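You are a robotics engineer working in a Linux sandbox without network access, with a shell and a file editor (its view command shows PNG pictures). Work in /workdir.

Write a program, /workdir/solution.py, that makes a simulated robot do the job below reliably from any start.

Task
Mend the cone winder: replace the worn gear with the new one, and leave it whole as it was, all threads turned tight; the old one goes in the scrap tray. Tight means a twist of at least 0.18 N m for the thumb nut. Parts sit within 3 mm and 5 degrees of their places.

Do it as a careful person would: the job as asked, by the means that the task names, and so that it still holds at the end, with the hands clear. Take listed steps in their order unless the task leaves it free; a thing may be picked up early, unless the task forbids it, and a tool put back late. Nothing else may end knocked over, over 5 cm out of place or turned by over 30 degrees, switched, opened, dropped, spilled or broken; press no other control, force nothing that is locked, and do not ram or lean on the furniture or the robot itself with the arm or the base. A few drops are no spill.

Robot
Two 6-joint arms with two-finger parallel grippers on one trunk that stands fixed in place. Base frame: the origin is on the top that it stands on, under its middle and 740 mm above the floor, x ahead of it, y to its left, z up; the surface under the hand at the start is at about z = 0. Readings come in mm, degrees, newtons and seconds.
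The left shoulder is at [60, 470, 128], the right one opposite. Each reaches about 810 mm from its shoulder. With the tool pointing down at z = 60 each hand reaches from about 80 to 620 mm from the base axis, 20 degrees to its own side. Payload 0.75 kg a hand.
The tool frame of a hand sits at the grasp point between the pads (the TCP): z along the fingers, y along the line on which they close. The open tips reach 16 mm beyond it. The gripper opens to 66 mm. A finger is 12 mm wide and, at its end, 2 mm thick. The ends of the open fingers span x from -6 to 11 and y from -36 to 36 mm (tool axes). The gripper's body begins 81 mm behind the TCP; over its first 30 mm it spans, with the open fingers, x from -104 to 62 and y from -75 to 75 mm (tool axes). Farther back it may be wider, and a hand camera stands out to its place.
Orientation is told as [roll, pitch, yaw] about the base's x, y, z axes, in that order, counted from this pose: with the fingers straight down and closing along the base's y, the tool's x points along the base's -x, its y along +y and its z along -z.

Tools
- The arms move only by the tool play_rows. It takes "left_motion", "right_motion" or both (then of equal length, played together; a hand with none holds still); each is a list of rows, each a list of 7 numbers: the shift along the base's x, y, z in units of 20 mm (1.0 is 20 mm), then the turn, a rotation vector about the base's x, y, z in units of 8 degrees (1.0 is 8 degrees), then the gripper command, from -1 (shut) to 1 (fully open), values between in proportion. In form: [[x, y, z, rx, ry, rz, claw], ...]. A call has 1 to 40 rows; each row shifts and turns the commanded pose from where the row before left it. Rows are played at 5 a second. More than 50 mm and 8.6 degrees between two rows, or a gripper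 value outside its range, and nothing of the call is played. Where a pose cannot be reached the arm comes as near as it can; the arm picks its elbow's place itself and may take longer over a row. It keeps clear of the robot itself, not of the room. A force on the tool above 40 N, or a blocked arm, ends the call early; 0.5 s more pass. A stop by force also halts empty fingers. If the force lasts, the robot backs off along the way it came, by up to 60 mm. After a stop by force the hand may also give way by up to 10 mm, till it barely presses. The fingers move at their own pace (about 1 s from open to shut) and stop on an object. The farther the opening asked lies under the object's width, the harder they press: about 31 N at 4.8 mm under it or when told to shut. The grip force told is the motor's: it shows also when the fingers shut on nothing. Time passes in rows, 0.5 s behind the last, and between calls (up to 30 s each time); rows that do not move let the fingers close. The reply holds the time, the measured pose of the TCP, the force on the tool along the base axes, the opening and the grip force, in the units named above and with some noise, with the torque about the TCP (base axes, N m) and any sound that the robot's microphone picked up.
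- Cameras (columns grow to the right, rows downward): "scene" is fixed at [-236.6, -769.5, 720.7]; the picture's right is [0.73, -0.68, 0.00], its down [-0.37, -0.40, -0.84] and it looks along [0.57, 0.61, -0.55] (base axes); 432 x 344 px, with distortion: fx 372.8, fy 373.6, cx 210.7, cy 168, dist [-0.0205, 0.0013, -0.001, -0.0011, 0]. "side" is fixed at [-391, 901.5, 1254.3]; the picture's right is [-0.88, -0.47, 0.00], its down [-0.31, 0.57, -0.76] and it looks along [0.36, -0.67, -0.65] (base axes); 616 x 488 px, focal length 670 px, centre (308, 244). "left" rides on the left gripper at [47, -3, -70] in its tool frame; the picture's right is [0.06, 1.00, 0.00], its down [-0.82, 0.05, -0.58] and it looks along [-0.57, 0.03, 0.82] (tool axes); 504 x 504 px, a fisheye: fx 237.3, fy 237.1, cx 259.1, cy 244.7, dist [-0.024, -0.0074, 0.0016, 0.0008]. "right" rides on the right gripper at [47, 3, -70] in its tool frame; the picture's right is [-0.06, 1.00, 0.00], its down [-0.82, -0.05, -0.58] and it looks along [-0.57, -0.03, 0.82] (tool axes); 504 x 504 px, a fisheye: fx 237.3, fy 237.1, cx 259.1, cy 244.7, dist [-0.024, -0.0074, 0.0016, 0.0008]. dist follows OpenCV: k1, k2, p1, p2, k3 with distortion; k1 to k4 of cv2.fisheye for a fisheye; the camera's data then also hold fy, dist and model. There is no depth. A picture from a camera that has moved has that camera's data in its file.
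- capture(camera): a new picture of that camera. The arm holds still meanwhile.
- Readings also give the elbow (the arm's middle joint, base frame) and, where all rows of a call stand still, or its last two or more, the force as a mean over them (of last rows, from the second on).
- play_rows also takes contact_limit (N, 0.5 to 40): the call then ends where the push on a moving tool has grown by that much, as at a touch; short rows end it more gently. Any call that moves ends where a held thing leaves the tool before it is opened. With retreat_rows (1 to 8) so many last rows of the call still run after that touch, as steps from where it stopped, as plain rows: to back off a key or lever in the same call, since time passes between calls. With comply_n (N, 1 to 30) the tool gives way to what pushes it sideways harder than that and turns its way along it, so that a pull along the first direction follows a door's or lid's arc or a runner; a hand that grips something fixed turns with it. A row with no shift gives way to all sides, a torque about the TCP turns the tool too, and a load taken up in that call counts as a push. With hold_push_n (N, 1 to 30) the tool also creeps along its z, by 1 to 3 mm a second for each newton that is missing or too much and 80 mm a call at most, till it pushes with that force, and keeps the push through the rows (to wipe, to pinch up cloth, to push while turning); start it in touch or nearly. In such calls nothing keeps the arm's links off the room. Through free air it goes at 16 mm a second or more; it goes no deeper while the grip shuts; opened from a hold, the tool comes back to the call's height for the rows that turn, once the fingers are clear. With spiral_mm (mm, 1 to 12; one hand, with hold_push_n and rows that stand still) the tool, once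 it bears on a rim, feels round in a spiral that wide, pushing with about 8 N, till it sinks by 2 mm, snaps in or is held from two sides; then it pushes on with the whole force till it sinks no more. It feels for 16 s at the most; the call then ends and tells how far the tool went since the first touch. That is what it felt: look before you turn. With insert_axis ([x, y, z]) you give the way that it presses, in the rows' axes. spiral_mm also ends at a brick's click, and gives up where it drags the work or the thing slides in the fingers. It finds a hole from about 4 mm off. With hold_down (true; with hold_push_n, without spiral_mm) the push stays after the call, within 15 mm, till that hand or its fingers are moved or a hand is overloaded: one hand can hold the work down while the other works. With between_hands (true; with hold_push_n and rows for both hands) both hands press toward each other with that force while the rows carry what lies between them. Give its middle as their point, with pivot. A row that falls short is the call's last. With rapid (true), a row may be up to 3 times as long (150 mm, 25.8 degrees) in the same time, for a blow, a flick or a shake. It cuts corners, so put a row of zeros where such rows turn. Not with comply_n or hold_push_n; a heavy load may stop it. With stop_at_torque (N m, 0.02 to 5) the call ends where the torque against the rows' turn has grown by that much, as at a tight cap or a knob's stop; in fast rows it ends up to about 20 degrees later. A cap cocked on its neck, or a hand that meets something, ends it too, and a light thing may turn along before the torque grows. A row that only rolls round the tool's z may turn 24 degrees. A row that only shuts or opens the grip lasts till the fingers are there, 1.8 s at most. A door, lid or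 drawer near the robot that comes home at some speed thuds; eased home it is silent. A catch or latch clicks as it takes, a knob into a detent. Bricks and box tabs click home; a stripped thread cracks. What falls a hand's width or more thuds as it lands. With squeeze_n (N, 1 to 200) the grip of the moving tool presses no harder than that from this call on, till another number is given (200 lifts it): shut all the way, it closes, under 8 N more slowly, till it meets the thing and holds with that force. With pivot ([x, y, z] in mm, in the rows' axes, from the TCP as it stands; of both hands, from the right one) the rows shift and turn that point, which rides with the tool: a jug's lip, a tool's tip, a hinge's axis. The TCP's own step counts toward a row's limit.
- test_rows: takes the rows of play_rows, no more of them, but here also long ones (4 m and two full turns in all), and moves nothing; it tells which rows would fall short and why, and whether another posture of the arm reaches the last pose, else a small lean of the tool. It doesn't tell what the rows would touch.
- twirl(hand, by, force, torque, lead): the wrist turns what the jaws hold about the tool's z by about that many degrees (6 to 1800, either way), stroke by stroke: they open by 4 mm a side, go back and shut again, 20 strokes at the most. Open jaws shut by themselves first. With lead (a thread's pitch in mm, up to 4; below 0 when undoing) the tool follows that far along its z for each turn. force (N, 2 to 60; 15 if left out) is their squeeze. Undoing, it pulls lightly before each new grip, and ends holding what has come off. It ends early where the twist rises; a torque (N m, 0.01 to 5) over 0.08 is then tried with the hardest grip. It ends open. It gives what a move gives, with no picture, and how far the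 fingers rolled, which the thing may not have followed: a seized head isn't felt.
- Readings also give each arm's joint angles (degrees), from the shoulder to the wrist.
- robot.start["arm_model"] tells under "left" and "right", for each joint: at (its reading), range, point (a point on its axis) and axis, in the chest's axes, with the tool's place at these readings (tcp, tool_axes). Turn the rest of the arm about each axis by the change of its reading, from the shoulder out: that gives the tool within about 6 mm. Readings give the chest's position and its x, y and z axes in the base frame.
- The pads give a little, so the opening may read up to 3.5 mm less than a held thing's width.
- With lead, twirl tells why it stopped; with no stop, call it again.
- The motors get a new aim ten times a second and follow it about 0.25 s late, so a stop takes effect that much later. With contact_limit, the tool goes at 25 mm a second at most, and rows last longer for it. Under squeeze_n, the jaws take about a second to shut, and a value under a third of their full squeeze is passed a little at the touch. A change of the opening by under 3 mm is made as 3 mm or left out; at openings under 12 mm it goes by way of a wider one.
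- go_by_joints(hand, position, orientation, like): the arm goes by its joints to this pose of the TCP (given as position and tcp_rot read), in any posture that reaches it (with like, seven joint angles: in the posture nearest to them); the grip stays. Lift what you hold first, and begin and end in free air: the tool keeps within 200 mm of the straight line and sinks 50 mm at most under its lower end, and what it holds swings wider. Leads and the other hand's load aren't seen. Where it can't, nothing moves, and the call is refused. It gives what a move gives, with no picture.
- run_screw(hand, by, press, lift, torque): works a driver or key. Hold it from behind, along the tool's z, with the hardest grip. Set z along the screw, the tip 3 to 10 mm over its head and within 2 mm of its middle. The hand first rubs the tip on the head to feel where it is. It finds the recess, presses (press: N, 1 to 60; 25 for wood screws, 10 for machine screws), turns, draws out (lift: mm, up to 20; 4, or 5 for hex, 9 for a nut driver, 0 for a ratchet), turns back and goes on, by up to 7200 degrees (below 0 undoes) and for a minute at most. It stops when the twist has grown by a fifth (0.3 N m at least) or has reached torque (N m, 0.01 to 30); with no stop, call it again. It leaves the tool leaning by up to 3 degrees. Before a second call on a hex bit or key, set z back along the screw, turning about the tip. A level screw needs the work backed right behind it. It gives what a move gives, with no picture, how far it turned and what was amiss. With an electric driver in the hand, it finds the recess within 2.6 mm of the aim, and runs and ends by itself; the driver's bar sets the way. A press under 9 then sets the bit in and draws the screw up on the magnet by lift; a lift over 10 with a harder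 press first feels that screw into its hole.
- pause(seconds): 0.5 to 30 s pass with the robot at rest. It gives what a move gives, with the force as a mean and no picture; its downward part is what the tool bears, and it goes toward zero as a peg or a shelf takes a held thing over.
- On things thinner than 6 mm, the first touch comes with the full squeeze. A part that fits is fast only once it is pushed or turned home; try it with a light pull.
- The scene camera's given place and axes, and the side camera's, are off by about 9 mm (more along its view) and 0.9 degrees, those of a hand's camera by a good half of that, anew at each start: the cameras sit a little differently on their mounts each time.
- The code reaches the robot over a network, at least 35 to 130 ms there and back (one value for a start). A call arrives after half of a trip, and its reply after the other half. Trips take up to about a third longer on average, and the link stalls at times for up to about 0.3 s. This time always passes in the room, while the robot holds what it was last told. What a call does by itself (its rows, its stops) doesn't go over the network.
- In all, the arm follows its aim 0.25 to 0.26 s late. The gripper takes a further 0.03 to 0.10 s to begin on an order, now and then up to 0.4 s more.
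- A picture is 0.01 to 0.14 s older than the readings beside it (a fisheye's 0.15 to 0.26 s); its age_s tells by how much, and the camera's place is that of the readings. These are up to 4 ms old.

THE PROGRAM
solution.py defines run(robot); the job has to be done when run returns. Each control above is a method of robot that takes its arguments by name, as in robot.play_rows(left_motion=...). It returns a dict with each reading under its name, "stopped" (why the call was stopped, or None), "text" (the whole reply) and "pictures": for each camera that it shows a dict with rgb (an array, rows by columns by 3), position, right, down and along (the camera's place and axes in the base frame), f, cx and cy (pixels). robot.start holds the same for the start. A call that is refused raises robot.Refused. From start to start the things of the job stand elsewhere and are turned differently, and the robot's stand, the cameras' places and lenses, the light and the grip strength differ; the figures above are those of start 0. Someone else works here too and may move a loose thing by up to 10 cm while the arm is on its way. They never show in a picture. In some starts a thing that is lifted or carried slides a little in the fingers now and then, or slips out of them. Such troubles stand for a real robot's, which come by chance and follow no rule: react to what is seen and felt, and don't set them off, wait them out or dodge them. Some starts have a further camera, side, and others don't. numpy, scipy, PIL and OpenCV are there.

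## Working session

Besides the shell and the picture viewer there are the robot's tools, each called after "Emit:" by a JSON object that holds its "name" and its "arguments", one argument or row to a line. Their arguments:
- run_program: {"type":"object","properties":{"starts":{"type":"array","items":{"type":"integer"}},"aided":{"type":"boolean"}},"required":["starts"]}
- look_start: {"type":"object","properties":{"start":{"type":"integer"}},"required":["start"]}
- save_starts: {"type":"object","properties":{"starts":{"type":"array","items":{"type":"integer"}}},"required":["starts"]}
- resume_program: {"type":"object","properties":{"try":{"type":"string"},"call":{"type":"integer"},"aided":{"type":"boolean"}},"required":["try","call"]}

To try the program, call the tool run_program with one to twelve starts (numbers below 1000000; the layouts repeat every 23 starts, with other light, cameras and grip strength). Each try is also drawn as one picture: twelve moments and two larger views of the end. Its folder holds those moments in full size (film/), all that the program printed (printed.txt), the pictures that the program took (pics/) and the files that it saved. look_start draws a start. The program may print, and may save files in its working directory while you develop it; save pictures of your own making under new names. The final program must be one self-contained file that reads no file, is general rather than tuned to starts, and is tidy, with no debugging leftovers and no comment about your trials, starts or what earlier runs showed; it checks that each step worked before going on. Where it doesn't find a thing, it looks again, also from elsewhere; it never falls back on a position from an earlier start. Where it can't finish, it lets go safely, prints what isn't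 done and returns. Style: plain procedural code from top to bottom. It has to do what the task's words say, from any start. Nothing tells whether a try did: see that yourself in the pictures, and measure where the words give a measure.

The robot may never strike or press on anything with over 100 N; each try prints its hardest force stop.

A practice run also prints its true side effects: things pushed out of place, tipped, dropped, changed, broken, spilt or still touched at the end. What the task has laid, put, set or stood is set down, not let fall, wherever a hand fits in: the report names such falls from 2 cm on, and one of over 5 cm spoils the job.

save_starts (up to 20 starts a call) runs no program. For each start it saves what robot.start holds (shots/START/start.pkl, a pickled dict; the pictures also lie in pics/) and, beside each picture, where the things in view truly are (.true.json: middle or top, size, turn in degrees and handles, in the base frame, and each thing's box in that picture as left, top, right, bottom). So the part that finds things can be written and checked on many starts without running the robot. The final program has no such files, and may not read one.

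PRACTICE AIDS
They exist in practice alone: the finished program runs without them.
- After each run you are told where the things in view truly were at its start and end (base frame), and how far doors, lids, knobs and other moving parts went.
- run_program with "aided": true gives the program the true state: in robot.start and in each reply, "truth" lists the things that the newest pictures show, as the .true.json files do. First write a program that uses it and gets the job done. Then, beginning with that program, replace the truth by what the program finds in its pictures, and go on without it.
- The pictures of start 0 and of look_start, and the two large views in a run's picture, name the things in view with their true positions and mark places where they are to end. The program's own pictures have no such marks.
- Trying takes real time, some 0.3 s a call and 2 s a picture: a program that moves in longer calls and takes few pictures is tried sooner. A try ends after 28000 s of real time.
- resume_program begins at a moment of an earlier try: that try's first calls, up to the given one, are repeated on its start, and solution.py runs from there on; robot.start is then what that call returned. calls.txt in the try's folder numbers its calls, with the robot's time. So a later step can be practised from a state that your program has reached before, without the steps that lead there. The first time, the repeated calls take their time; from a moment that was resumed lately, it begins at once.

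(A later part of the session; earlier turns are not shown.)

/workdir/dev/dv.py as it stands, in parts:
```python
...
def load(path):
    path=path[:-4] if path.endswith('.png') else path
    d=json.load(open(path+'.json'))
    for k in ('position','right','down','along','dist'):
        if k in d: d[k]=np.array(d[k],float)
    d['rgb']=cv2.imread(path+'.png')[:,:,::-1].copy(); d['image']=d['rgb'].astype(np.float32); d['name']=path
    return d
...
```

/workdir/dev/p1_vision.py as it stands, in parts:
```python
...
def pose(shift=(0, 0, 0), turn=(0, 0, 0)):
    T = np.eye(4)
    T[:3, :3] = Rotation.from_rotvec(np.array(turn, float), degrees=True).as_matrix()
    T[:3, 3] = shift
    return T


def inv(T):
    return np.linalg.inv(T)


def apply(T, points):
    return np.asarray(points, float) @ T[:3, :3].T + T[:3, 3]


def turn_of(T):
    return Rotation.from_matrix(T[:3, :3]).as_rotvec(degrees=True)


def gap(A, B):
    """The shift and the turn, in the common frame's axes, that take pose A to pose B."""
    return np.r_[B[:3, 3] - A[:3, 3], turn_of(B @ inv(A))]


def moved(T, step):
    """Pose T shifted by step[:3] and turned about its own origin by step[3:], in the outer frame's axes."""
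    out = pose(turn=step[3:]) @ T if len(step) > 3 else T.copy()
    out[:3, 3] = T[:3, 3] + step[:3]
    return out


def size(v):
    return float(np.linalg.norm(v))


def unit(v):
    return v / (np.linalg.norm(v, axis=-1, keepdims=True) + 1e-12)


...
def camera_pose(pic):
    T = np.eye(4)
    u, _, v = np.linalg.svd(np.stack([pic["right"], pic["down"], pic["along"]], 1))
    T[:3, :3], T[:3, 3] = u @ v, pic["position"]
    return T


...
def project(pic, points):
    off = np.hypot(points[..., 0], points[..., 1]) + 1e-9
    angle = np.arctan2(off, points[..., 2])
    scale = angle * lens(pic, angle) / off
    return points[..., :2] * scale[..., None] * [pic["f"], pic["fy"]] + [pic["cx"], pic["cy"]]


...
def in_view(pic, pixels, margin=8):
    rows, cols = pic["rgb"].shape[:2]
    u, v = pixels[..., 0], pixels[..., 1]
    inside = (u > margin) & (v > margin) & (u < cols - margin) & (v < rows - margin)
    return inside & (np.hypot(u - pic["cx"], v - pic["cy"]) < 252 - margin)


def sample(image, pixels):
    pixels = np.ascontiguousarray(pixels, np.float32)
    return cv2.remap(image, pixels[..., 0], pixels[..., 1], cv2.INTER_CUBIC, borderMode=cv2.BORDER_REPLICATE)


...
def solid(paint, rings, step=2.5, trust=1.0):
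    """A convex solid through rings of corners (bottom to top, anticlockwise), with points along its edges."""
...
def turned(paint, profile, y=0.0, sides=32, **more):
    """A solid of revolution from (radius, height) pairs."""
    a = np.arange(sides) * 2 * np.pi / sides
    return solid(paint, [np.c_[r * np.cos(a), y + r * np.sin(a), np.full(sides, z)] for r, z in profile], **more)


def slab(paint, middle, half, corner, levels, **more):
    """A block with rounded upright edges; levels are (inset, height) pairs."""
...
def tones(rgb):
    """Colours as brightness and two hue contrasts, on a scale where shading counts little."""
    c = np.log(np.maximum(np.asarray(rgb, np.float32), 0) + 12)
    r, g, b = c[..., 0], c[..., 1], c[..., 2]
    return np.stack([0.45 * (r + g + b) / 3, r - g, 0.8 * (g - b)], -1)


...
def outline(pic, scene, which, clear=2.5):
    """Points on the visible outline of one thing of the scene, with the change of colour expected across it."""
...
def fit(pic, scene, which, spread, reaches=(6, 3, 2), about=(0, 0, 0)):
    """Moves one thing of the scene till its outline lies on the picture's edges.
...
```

View /workdir/v/a.png

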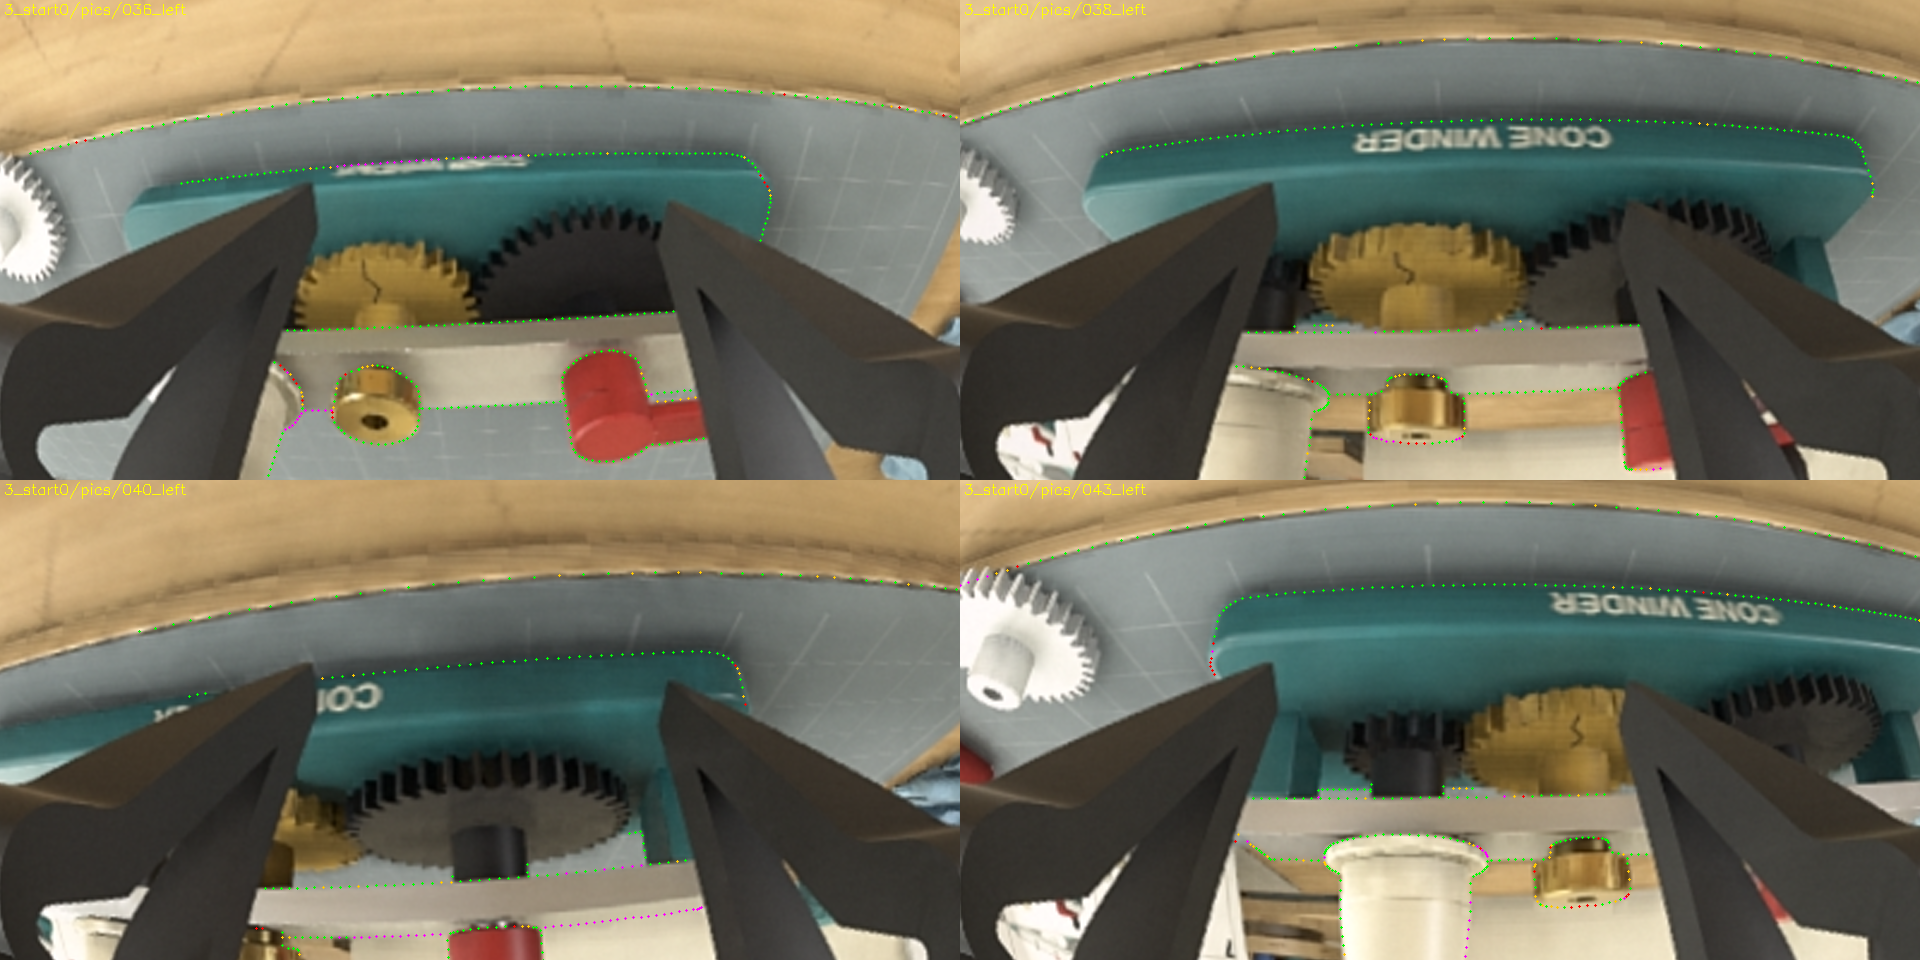

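```bash
cd /workdir; cat > dev/p2_shapes.py <<'E'


# ---------------------------------------------------------------- the winder, its parts and the fingers
# The winder's frame: the origin is on the table under the middle pin, y runs along the row of gears towards the
# crank, z is up. A part's own frame has its origin on its axis, in its underside.

MAT_Z = 11.0
DRIVE_Y, SPINDLE_Y = 72.0, -50.0

BOARD = [slab("mat", (64.5, -80.3), (139.0, 359.6), 0.1, [(0, 10.6), (0, 10.9)], step=5)]
BASE = [
    slab("teal", (0, 20), (51.9, 121.5), 15.4, [(1.6, 14.8), (0.5, 15.3), (0, 16.4), (1, 28.6), (1.5, 29.8), (2.7, 30.3)]),
    slab("teal", (0, 128), (15.5, 7), 1, [(0, 30), (0, 57)]),
    slab("teal", (0, -88), (15.5, 7), 1, [(0, 30), (0, 57)]),
    turned("black", [(42, 32), (42, 41)], DRIVE_Y, trust=0),
    turned("black", [(20, 32), (20, 41)], SPINDLE_Y, trust=0),
    turned("black", [(10.7, 41), (10.7, 56)], DRIVE_Y),
    turned("black", [(10.7, 41), (10.7, 56)], SPINDLE_Y),
    turned("steel", [(5, 56), (5, 84)], DRIVE_Y, trust=0),
    turned("steel", [(5, 56), (5, 84)], SPINDLE_Y, trust=0),
    turned("steel", [(4, 32), (4, 78)], trust=0),
]


def gear_shape(paint):
    return [turned(paint, [(34, 0), (34, 9)], trust=0), turned(paint, [(10, 9), (10, 24)])]


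SHAPES = {
    "worn gear": gear_shape("yellow"),
    "new gear": gear_shape("white"),
    "bridge": [slab("steel", (0, 20), (15, 116), 0.1, [(0, -0.2), (0, 10)])],
    "nut": [turned("brass", [(8.5, 0), (8.5, 5.3)]), turned("brass", [(13.5, 5.3), (13.5, 15.1), (12.5, 16.1)])],
    "head": [turned("cream", [(22.5, 0), (23.2, 0.7), (23.2, 3), (22.5, 3.7)]),
             turned("cream", [(18.2, 3.7), (18.19, 15), (12.65, 65.3), (8.4, 70)])],
    "crank": [turned("red", [(12.3, 0), (13, 0.7), (13, 24.7), (12.3, 25.4)]),
              slab("red", (0, 23.3), (7.6, 23.3), 2, [(0, 18.1), (0, 23.7)]),
              turned("black", [(4.3, 24), (7.9, 32), (8.45, 49.7), (4.65, 54)], 38.1)],
}
SEATS = {
    "worn gear": pose((0, 0, 32)), "new gear": pose((0, 0, 32)), "bridge": pose((0, 0, 57)), "nut": pose((0, 0, 67)),
    "head": pose((0, SPINDLE_Y, 69)), "crank": pose((0, DRIVE_Y, 69)),
}


def finger_shape(width):
    """Both fingers and the gripper's body in the tool's frame. Only the tapered ends are exact."""
    solids = []
    for side in (1, -1):
        def ring(z, back, front, inner, outer):
            low, high = sorted([side * (width / 2 + inner), side * (width / 2 + outer)])
            return [[back, low, z], [front, low, z], [front, high, z], [back, high, z]]

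        solids += [
            solid("finger", [ring(-24, -15.4, 16.5, 3.8, 19.2), ring(16, -1.35, 8.55, 0, 1.6)], step=1),
            solid("finger", [ring(-85, -38, 30, 6, 36), ring(-24, -15.4, 16.5, 3.8, 19.2)], step=99, trust=0),
            solid("finger", [ring(-55, 0, 31, 6, 32), ring(-42, 0, 33, 5, 30), ring(-33, 0, 26, 4.5, 26)], step=99, trust=0),
        ]
    body = [[[-104, -75, z], [40, -75, z], [40, 75, z], [-104, 75, z]] for z in (-120, -78)]
    return solids + [solid("finger", body, step=999, trust=0)]
E
cat > dev/p3_arm.py <<'E'


# ---------------------------------------------------------------- the arms

HANDS = ("left", "right")
DOWN = np.diag([-1.0, 1.0, -1.0, 1.0])
JOINTS = [0, 1, 3, 4, 5, 6]
FRICTION = np.array([0.15, 1.1, 0.55, 0.18, 0.2, 0.18])  # degrees by which each joint trails its aim

session = {}  # the robot and its last reply
arms = {}
parts = {}


class Unfinished(Exception):
    """A step of the job could not be done."""


def down(position, yaw=0.0, pitch=0.0):
    """The pose of a hand that points down."""
    return pose(position, (0, 0, yaw)) @ pose(turn=(0, pitch, 0)) @ DOWN


def reading(hand, name):
    return np.array(session["reply"][f"{hand}_{name}"], float)


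def read_pose(hand):
    T = pose(reading(hand, "position"))
    T[:3, :3] = Rotation.from_euler("xyz", reading(hand, "tcp_rot"), degrees=True).as_matrix()
    return T @ DOWN


def chain(hand, q):
    """The tool's pose at these joint angles, and how it changes with each."""
    arm, T, axes, points = arms[hand], np.eye(4), [], []
    turns = Rotation.from_rotvec(arm["axes"] * (q - arm["at"])[:, None], degrees=True).as_matrix()
    for axis, point, R in zip(arm["axes"], arm["points"], turns):
        axes.append(T[:3, :3] @ axis)
        points.append(apply(T, point))
        T = T @ np.r_[np.c_[R, point - R @ point], [[0, 0, 0, 1]]]
    T = T @ arm["tool"]
    return T, np.r_[np.radians(np.cross(axes, T[:3, 3] - points)).T, np.transpose(axes)]


def solve(hand, goal, q, damping=0.02):
    """The joint angles near q that bring the tool to the goal."""
    weights = np.array([1, 1, 1, 3, 3, 3.0])
    for _ in range(12):
        T, J = chain(hand, q)
        J = J * weights[:, None]
        step = np.linalg.solve(J.T @ J + damping * np.eye(6), J.T @ (gap(T, goal) * weights))
        q = q + step / max(1.0, np.abs(step).max() / 15)
        if np.abs(step).max() < 0.003:
            break
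    return q


def set_up_arm(hand):
    start = session["reply"]
    model, chest = start["arm_model"][hand], np.array(start["chest position"])
    tool = pose(chest + model["tcp"])
    tool[:3, :3] = Rotation.from_matrix(np.transpose(model["tool_axes"])).as_matrix()
    at = np.array(model["at"])[JOINTS]
    arms[hand] = {
        "at": at, "axes": unit(np.array(model["axis"])[JOINTS]), "points": np.array(model["point"])[JOINTS] + chest,
        "tool": tool, "q": at, "aim": at.copy(), "lean": np.zeros(6), "friction": FRICTION.copy(), "claw": 1.0,
        "offsets": np.zeros(6), "frame": np.eye(4), "sightings": [],
        "mount": inv(read_pose(hand)) @ camera_pose(start["pictures"][hand]),
    }


def use(tool, **arguments):
    """Calls one of the robot's tools and takes in the readings."""
    session["reply"] = getattr(session["robot"], tool)(**arguments)
    for hand in HANDS:
        arms[hand]["q"] = solve(hand, read_pose(hand), reading(hand, "joint angles")[JOINTS])
    return session["reply"]


def hand_pose(hand):
    """Where the hand truly is, in the winder's frame."""
    arm = arms[hand]
    return arm["frame"] @ chain(hand, arm["q"] + arm["offsets"])[0]


def joints_for(hand, goal, near):
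    arm = arms[hand]
    return solve(hand, inv(arm["frame"]) @ goal, near + arm["offsets"]) - arm["offsets"]


def reachable(hand, goal):
    arm = arms[hand]
    q = joints_for(hand, goal, np.array([60.0, 25, 70, 0, 85, 60]))
    miss = gap(arm["frame"] @ chain(hand, q + arm["offsets"])[0], goal)
    return size(miss) < 0.5 and q[2] > 22 and abs(q[5]) < 171


def row_of(hand, step):
    return [*(np.array(step[:3]) / 20), *(np.array(step[3:]) / 8), arms[hand]["claw"]]


def play(hand, rows, **options):
    for first in range(0, len(rows), 40):
        reply = use("play_rows", **{hand + "_motion": [[float(v) for v in row] for row in rows[first:first + 40]]}, **options)
        if reply["stopped"]:
            break
    return reply["stopped"]


def follow(hand, path, free=True, **options):
    """Takes the hand through these poses, one a row. Each joint's aim leads it by what its friction holds back."""
    arm = arms[hand]
    first, q, aim, lean = arm["q"], arm["q"], arm["aim"], arm["lean"]
    sag = aim - q - lean
    T, rows, mark, heading = chain(hand, aim)[0], [], q, np.zeros(6)
    for goal in path:
        q = joints_for(hand, goal, q)
        going = np.abs(q - mark) > 0.04
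        heading = np.where(going, np.sign(q - mark), heading)
        mark = np.where(going, q, mark)
        lean = np.where(going & (heading * lean < arm["friction"]), heading * arm["friction"], lean)
        aim = q + sag + lean
        following = chain(hand, aim)[0]
        step = gap(T, following)
        pieces = int(max(size(step[:3]) / 48, size(step[3:]) / 8.4)) + 1
        rows += [row_of(hand, step / pieces)] * pieces
        T = following
    stopped = play(hand, rows, **options)
    if stopped:
        arm["aim"], arm["lean"] = arm["q"] + sag, np.zeros(6)
        return stopped
    went = heading * (arm["q"] - first) > 0.08
    went |= np.abs(q - first) > 2
    lead = aim - arm["q"] - sag
    if free:
        reversed_ = went & (heading * arm["lean"] < -0.7 * arm["friction"]) & (np.abs(q - first) < 8)
        learnt = arm["friction"] + 0.25 * (heading * lead - arm["friction"])
        arm["friction"] = np.where(reversed_, np.clip(learnt, 0.5 * FRICTION, 1.5 * FRICTION), arm["friction"])
        lead = np.where(went, heading * arm["friction"], lead)
    arm["aim"], arm["lean"] = aim, lead
    return None


def line(start, goal, speed):
    """Poses along the straight way, at most speed mm apart and closer at both ends."""
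    step = gap(start, goal)
    count = max(size(step[:3]) / speed, size(step[3:]) / 6)
    if count <= 1:
        return [goal]
    count = int(np.ceil(1.25 * count)) + 1
    share = np.linspace(0, 1, count + 1)[1:]
    return [moved(start, step * s) for s in share - 0.25 * np.sin(2 * np.pi * share) / (2 * np.pi)]


def go(hand, *goals, speed=28.0):
    """Moves through free air, by way of each goal in turn."""
    path, start = [], hand_pose(hand)
    for goal in goals:
        path += line(start, goal, speed)
        start = goal
    stopped = follow(hand, path)
    if stopped:
        raise Unfinished(f"the {hand} arm was stopped on its way ({stopped})")


def settle(hand, goal, across=0.6, along=1.5, tilt=0.6, tries=8, at=(0, 0, 0)):
    """Corrects the hand's pose till the point at (tool frame) is within these mm, and the tool within tilt degrees."""
    for attempt in range(tries + 1):
        miss = gap(hand_pose(hand) @ pose(at), goal @ pose(at))
        slack = 1 + 0.1 * attempt
        if size(miss[:2]) < across * slack and abs(miss[2]) < along * slack and size(miss[3:]) < tilt * slack:
            return True
        if attempt < tries:
            go(hand, goal, speed=12)
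    return False


def set_opening(hand, width, squeeze=200):
    arms[hand]["claw"] = float(np.clip(width / 33 - 1, -1, 1))
    play(hand, [row_of(hand, np.zeros(6))], squeeze_n=squeeze)
    return float(reading(hand, "width"))
E
cat > dev/p4_look.py <<'E'


# ---------------------------------------------------------------- seeing where the hands and the parts are


def prepare(pic):
    pic = dict(pic)
    pic["image"] = pic["rgb"].astype(np.float32)
    return pic


def project_any(pic, points):
    """Pixels of points in the frame of any camera, and whether they are in its picture."""
    if pic.get("model") == "fisheye":
        pixels = project(pic, points)
        return pixels, in_view(pic, pixels, 3)
    flat = points[..., :2] / np.maximum(points[..., 2:], 1)
    flat = flat * (1 + pic.get("dist", [0])[0] * np.minimum((flat ** 2).sum(-1, keepdims=True), 2))
    pixels = flat * [pic["f"], pic.get("fy", pic["f"])] + [pic["cx"], pic["cy"]]
    return pixels, (pixels > 0).all(-1) & (pixels < np.array(pic["rgb"].shape[1::-1]) - 1).all(-1)


def guess_winder(pictures, around, span, yaws):
    """The pose in the base frame at which the winder's teal base and red crank best match the pictures."""
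    inner = [(x, y, 30) for x in (-46, -38, 38, 46) for y in range(-90, 135, 14) if abs(x) > 40 or abs(y + 55) < 25]
    outer = [(x, y, 22) for x in (-62, 62) for y in range(-90, 135, 14)]
    outer += [(x, y, 22) for x in range(-40, 41, 16) for y in (-113, 153)]
    crank = [(0, y, 94) for y in (66, 72, 78, 90, 98)]
    points = np.array(inner + outer + crank, float)
    offsets = np.arange(-span, span + 1, 6.0)
    shifts = np.stack(np.meshgrid(offsets, offsets, [0.0]), -1).reshape(-1, 1, 3)
    scores = np.zeros((len(yaws), len(shifts)))
    for pic in pictures:
        tone = tones(cv2.GaussianBlur(pic["rgb"], (0, 0), 1.0))
        teal = np.clip((-tone[..., 1] - 0.25) / 0.2, 0, 1) * (np.abs(tone[..., 2]) < 0.25)
        red = np.clip((tone[..., 1] - 0.45) / 0.25, 0, 1)
        maps = [cv2.GaussianBlur(m.astype(np.float32), (0, 0), blur) for m, blur in ((teal, 2), (red, 4))]
        for number, yaw in enumerate(yaws):
            placed = apply(around @ pose(turn=(0, 0, yaw)), points) + shifts
            pixels, seen = project_any(pic, apply(inv(camera_pose(pic)), placed))
            teal, red = [sample(m, pixels) * seen for m in maps]
            scores[number] += teal[:, :len(inner)].mean(1) - teal[:, len(inner):-len(crank)].mean(1)
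            scores[number] += 0.3 * red[:, -len(crank):].mean(1)
    number, best = np.unravel_index(scores.argmax(), scores.shape)
    return moved(around @ pose(turn=(0, 0, yaws[number])), shifts[best, 0])


def snap(hand):
    """A picture from a hand's camera, with the winder's pose in it as the arm's joints tell it."""
    reply = session["robot"].capture(camera=hand)
    pic = prepare(reply["pictures"][hand])
    pic["hand"], pic["tool"] = hand, inv(arms[hand]["mount"])
    pic["fingers"] = finger_shape(float(reading(hand, "width")))
    arms[hand]["q"] = solve(hand, camera_pose(pic) @ inv(arms[hand]["given mount"]), arms[hand]["q"])
    pic["world"] = pic["tool"] @ inv(hand_pose(hand))
    return pic


def placed(solids, T):
    """The same solids, moved by T."""
    out = []
    for s in solids:
        s = dict(s, **{key: apply(T, s[key]) for key in ("corners", "middle", "points")},
                 **{key: s[key] @ T[:3, :3].T for key in ("normals", "along", "one", "other")})
        s["offsets"] = (s["corners"] @ s["normals"].T).max(0)
        out.append(s)
    return out


def part_pose(name):
    """A part's pose in the winder's frame."""
    part = parts[name]
    return hand_pose(part["hand"]) @ part["pose"] if part["hand"] else part["pose"]


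def scene_of(pic, leave_out=None):
    """What a picture is expected to show: first the winder with the parts that were never moved, then the rest."""
    fixed, rest = BOARD + BASE, [(pic["fingers"], pic["tool"])]
    for name, part in parts.items():
        if name == leave_out or part["pose"] is None:
            continue
        if part["hand"] == pic["hand"]:
            rest.append((SHAPES[name], pic["tool"] @ part["pose"]))
        elif part["untouched"]:
            fixed = fixed + placed(SHAPES[name], part["pose"])
        else:
            rest.append((SHAPES[name], pic["world"] @ part_pose(name)))
    return [(fixed, pic["world"])] + rest


def calibrate(hand):
    """Finds the joints' offsets that best explain all sightings so far, and ties the arm to the latest one."""
    arm = arms[hand]
    spread = np.array([2, 2, 2, 3.5, 3, 2.5, 50, 50, 3, 0.3, 0.3, 5])
    guess = np.zeros(12)
    for _ in range(3):
        frame = moved(arm["first frame"], guess[6:])
        left, right = np.diag(1 / spread ** 2), -guess / spread ** 2
        for q, seen in arm["sightings"][-40:]:
            T, J = chain(hand, q + guess[:6])
            T, R = frame @ T, frame[:3, :3]
            lever = np.radians(np.cross(np.eye(3), T[:3, 3] - frame[:3, 3])).T
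            J = np.block([[R @ J[:3], np.eye(3), lever], [R @ J[3:], np.zeros((3, 3)), np.eye(3)]])
            weights = 1 / np.array([1, 1, 1, 0.3, 0.3, 0.3]) ** 2
            left, right = left + J.T @ (J * weights[:, None]), right + J.T @ (weights * gap(T, seen))
        guess = guess + np.linalg.solve(left, right)
    q, seen = arm["sightings"][-1]
    arm["offsets"] = guess[:6]
    arm["frame"] = seen @ inv(chain(hand, q + guess[:6])[0])


def look(hand, reaches=(8, 4, 2, 2), spread=(4, 4, 4, 1, 1, 1)):
    """Takes a picture and learns from the winder and its board in it where the hand truly is."""
    pic = snap(hand)
    about = hand_pose(hand)[:3, 3]
    T, count, share = fit(pic, scene_of(pic), 0, spread, reaches, about)
    pic["located"] = count >= 80 and share >= 0.55
    log("look", hand, count, round(share, 2), gap(hand_pose(hand), inv(T) @ pic["tool"]), hand_pose(hand)[:3, 3])
    if pic["located"]:
        pic["world"] = T
        arms[hand]["sightings"].append((arms[hand]["q"], inv(T) @ pic["tool"]))
        calibrate(hand)
    keep(pic)
    return pic


def find_mount(hand, pictures):
    """Finds how the camera sits on the hand from the fingers' outline."""
    backdrop = [slab("mat", (0, 0), (3000, 3000), 1, [(0, 200), (0, 210)], step=1e4, trust=0)]
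    given, best = inv(arms[hand]["given mount"]), (0, None)
    for shift in np.r_[np.zeros((1, 3)), 5 * np.eye(3), -5 * np.eye(3)]:
        scene = [(pictures[0]["fingers"], given @ pose(shift)), (backdrop, given)]
        T, count, _ = fit(pictures[0], scene, 0, (4, 4, 4, 0.1, 0.1, 0.1), (14, 8, 4, 2))
        best = max(best, (count, T), key=lambda found: found[0])
    steps = []
    for pic in pictures:
        T, count, share = fit(pic, [(pic["fingers"], best[1]), (backdrop, given)], 0, (2, 2, 2, 0.3, 0.3, 0.3), (4, 2, 2))
        log("mount", hand, count, round(share, 2), gap(arms[hand]["given mount"], inv(T)), gap(np.eye(4), inv(best[1]) @ T))
        if share > 0.7:
            steps.append(gap(best[1], T))
    if not steps:
        raise Unfinished(f"the {hand} camera does not show its fingers")
    arms[hand]["mount"] = inv(moved(best[1], np.mean(steps, 0)))


def get_bearings(hand, views):
    """Calibrates a hand's camera and its arm from pictures of the winder at these poses."""
    arm, pictures = arms[hand], []
    for view in views:
        go(hand, view)
        if not pictures:
            pictures.append(snap(hand))
            find_mount(hand, pictures)
        if not arm["sightings"]:
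            pic = snap(hand)
            winder = guess_winder([pic], inv(arm["first frame"]), 66, np.arange(-10, 11, 2.5))
            arm["frame"] = inv(winder) @ camera_pose(pic) @ inv(arm["mount"]) @ inv(chain(hand, arm["q"])[0])
            pictures.append(look(hand, (20, 14, 10, 6, 3, 2), (20, 20, 20, 4, 4, 4)))
        else:
            pictures.append(look(hand, (14, 8, 4, 2, 2), (8, 8, 8, 2, 2, 2)))
    if len(arm["sightings"]) < 2:
        raise Unfinished(f"the {hand} camera did not find the winder")


def begin(robot):
    session.update(robot=robot, reply=robot.start)
    for name, seat in SEATS.items():
        parts[name] = {"pose": seat, "hand": None, "untouched": True}
    parts["new gear"].update(pose=None, untouched=False)
    winder = guess_winder(list(robot.start["pictures"].values()), pose((260, 20, 0)), 180, np.arange(-30, 31, 5))
    log("winder", winder[:3, 3], turn_of(winder))
    for hand in HANDS:
        set_up_arm(hand)
        arms[hand].update({"frame": inv(winder), "first frame": inv(winder), "given mount": arms[hand]["mount"]})
E
cat > dev/hooks.py <<'E'


import pickle
np.set_printoptions(precision=2, suppress=True, linewidth=200)
KEPT = []
def log(*a):
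    print(f"[{session['reply']['clock']:.0f}]", *a)
def keep(pic):
    n = len(KEPT); KEPT.append(n)
    d = {k: v for k, v in pic.items() if k not in ("image", "fingers", "rgb")}
    d["png"] = cv2.imencode(".png", pic["rgb"])[1]
    d["width"] = float(reading(pic["hand"], "width")); d["parts"] = {k: dict(v) for k, v in parts.items()}; d["clock"] = session["reply"]["clock"]
    d["hands"] = {h: hand_pose(h) for h in HANDS}; d["truth"] = session["reply"].get("truth")
    pickle.dump(d, open(f"k{session['reply']['clock']:06.1f}_{n}.pkl", "wb"))
def status(hand, tag=""):
    r = session["reply"]; T = hand_pose(hand)
    log(tag, hand, T[:3, 3], turn_of(T @ inv(DOWN)), "F", r[hand + "_force"], "M", r[hand + "_moment"], "w", r[hand + "_width"], r[hand + "_grasp_force"], r["stopped"], [l for l in r["text"].split("\n") if not l.startswith(("left_", "right_", "chest", "clock", "left joints", "right joints", "truth"))])
def truth(*names):
    r = session["robot"].capture(camera="side")
    for t in r.get("truth", {"things": []})["things"] if isinstance(r.get("truth"), dict) else r.get("truth", []):
        if "centre" in t and any(n in t["name"] for n in names): log("TRUE", t["name"], t["centre"], t.get("yaw"), t.get("tilt"))
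def save_state(tag):
    pickle.dump((arms, parts), open(f"state_{tag}.pkl", "wb")); log("STATE", tag)
E
cat > dev/mk.sh <<'E'
#!/bin/bash
cd /workdir; cat dev/p1_vision.py dev/p2_shapes.py dev/p3_arm.py dev/p4_look.py dev/hooks.py "$@" > solution.py; python3 -m py_compile solution.py && rm -rf __pycache__
E
chmod +x dev/mk.sh
cat > dev/e4.py <<'E'
def run(robot):
    begin(robot)
    go('right',down((60,-260,215)))
    get_bearings('left',[down((20,40,215)),down((20,60,190),45),down((0,72,165),88)])
    rng=np.random.default_rng(0)
    for i in range(14):
        G=down(np.array([0,72,150])+rng.uniform(-1,1,3)*[15,15,10]*(1 if i%2 else 0.3),88)
        out=[]
        for k in range(5):
            go('left',G,speed=12); out.append(gap(G,hand_pose('left'))[:3].round(1))
        log(*out,gap(G,hand_pose('left'))[3:],arms['left']['friction'])
        if i%4==3: look('left')
    go('left',down((0,72,190),88),down((60,230,200)))
    get_bearings('right',[down((20,-70,200)),down((20,-70,180),-45),down((60,-50,130),0)])
    go('right',down((40,-150,190)))
E
dev/mk.sh dev/e4.py
python3 - <<'E'
import sys,time;sys.path.insert(0,'.')
from solution import *
for s in range(26):
    st=pickle.load(open(f'shots/{s}/start.pkl','rb'));t=time.time()
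    W=guess_winder(list(st['pictures'].values()), pose((260, 20, 0)), 180, np.arange(-30, 31, 5))
    W2=guess_winder([v for k,v in st['pictures'].items() if k!='side'], pose((260, 20, 0)), 180, np.arange(-30, 31, 5))
    print(s,W[:2,3],turn_of(W)[2].round(),W2[:2,3],turn_of(W2)[2].round(),round(time.time()-t,1),end=' | ')
E
```

```text
0 [248.  -4.] 0.0 [248. -10.] 0.0 3.1 | 1 [254.   8.] -5.0 [254.   8.] -5.0 3.8 | 2 [254.  20.] -5.0 [254.  20.] -5.0 3.5 | 3 [260.   8.] 0.0 [254.   8.] 0.0 3.5 | 4 [248.  20.] 0.0 [248.  20.] 0.0 3.4 | 5 [260.  14.] 0.0 [266.  14.] 0.0 3.6 | 6 [242.  14.] -5.0 [242.  26.] -5.0 3.3 | 7 [236.  -4.] 0.0 [236.   2.] 0.0 3.1 | 8 [260.   2.] 0.0 [272.   8.] 5.0 3.3 | 9 [218.  56.] 0.0 [218.  56.] 0.0 3.1 | 10 [254.  20.] 0.0 [254.  20.] 0.0 3.0 | 11 [254.  -4.] 5.0 [248.   2.] 5.0 3.2 | 12 [254.  14.] 0.0 [254.  14.] 0.0 3.2 | 13 [206.  62.] 0.0 [206.  62.] 0.0 3.2 | 14 [248.  20.] 0.0 [248.  20.] 0.0 3.2 | 15 [266.  20.] 0.0 [266.  20.] 0.0 3.2 | 16 [272.  14.] 0.0 [236.  26.] 0.0 2.9 | 17 [248.  14.] 5.0 [248.  14.] 5.0 3.1 | 18 [242.  14.] -5.0 [260.  14.] 0.0 3.0 | 19 [248.  -4.] 0.0 [254.  -4.] 0.0 3.2 | 20 [248.  14.] 0.0 [248.  14.] 0.0 3.0 | 21 [248.   8.] 0.0 [248.   8.] 0.0 3.1 | 22 [248. -10.] 0.0 [248. -10.] 0.0 3.2 | 23 [242. -16.] 0.0 [242. -16.] 0.0 3.2 | 24 [254.  -4.] -5.0 [254.  -4.] 0.0 3.3 | 25 [242.  20.] 0.0 [242.  20.] 0.0 3.1 | 
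```

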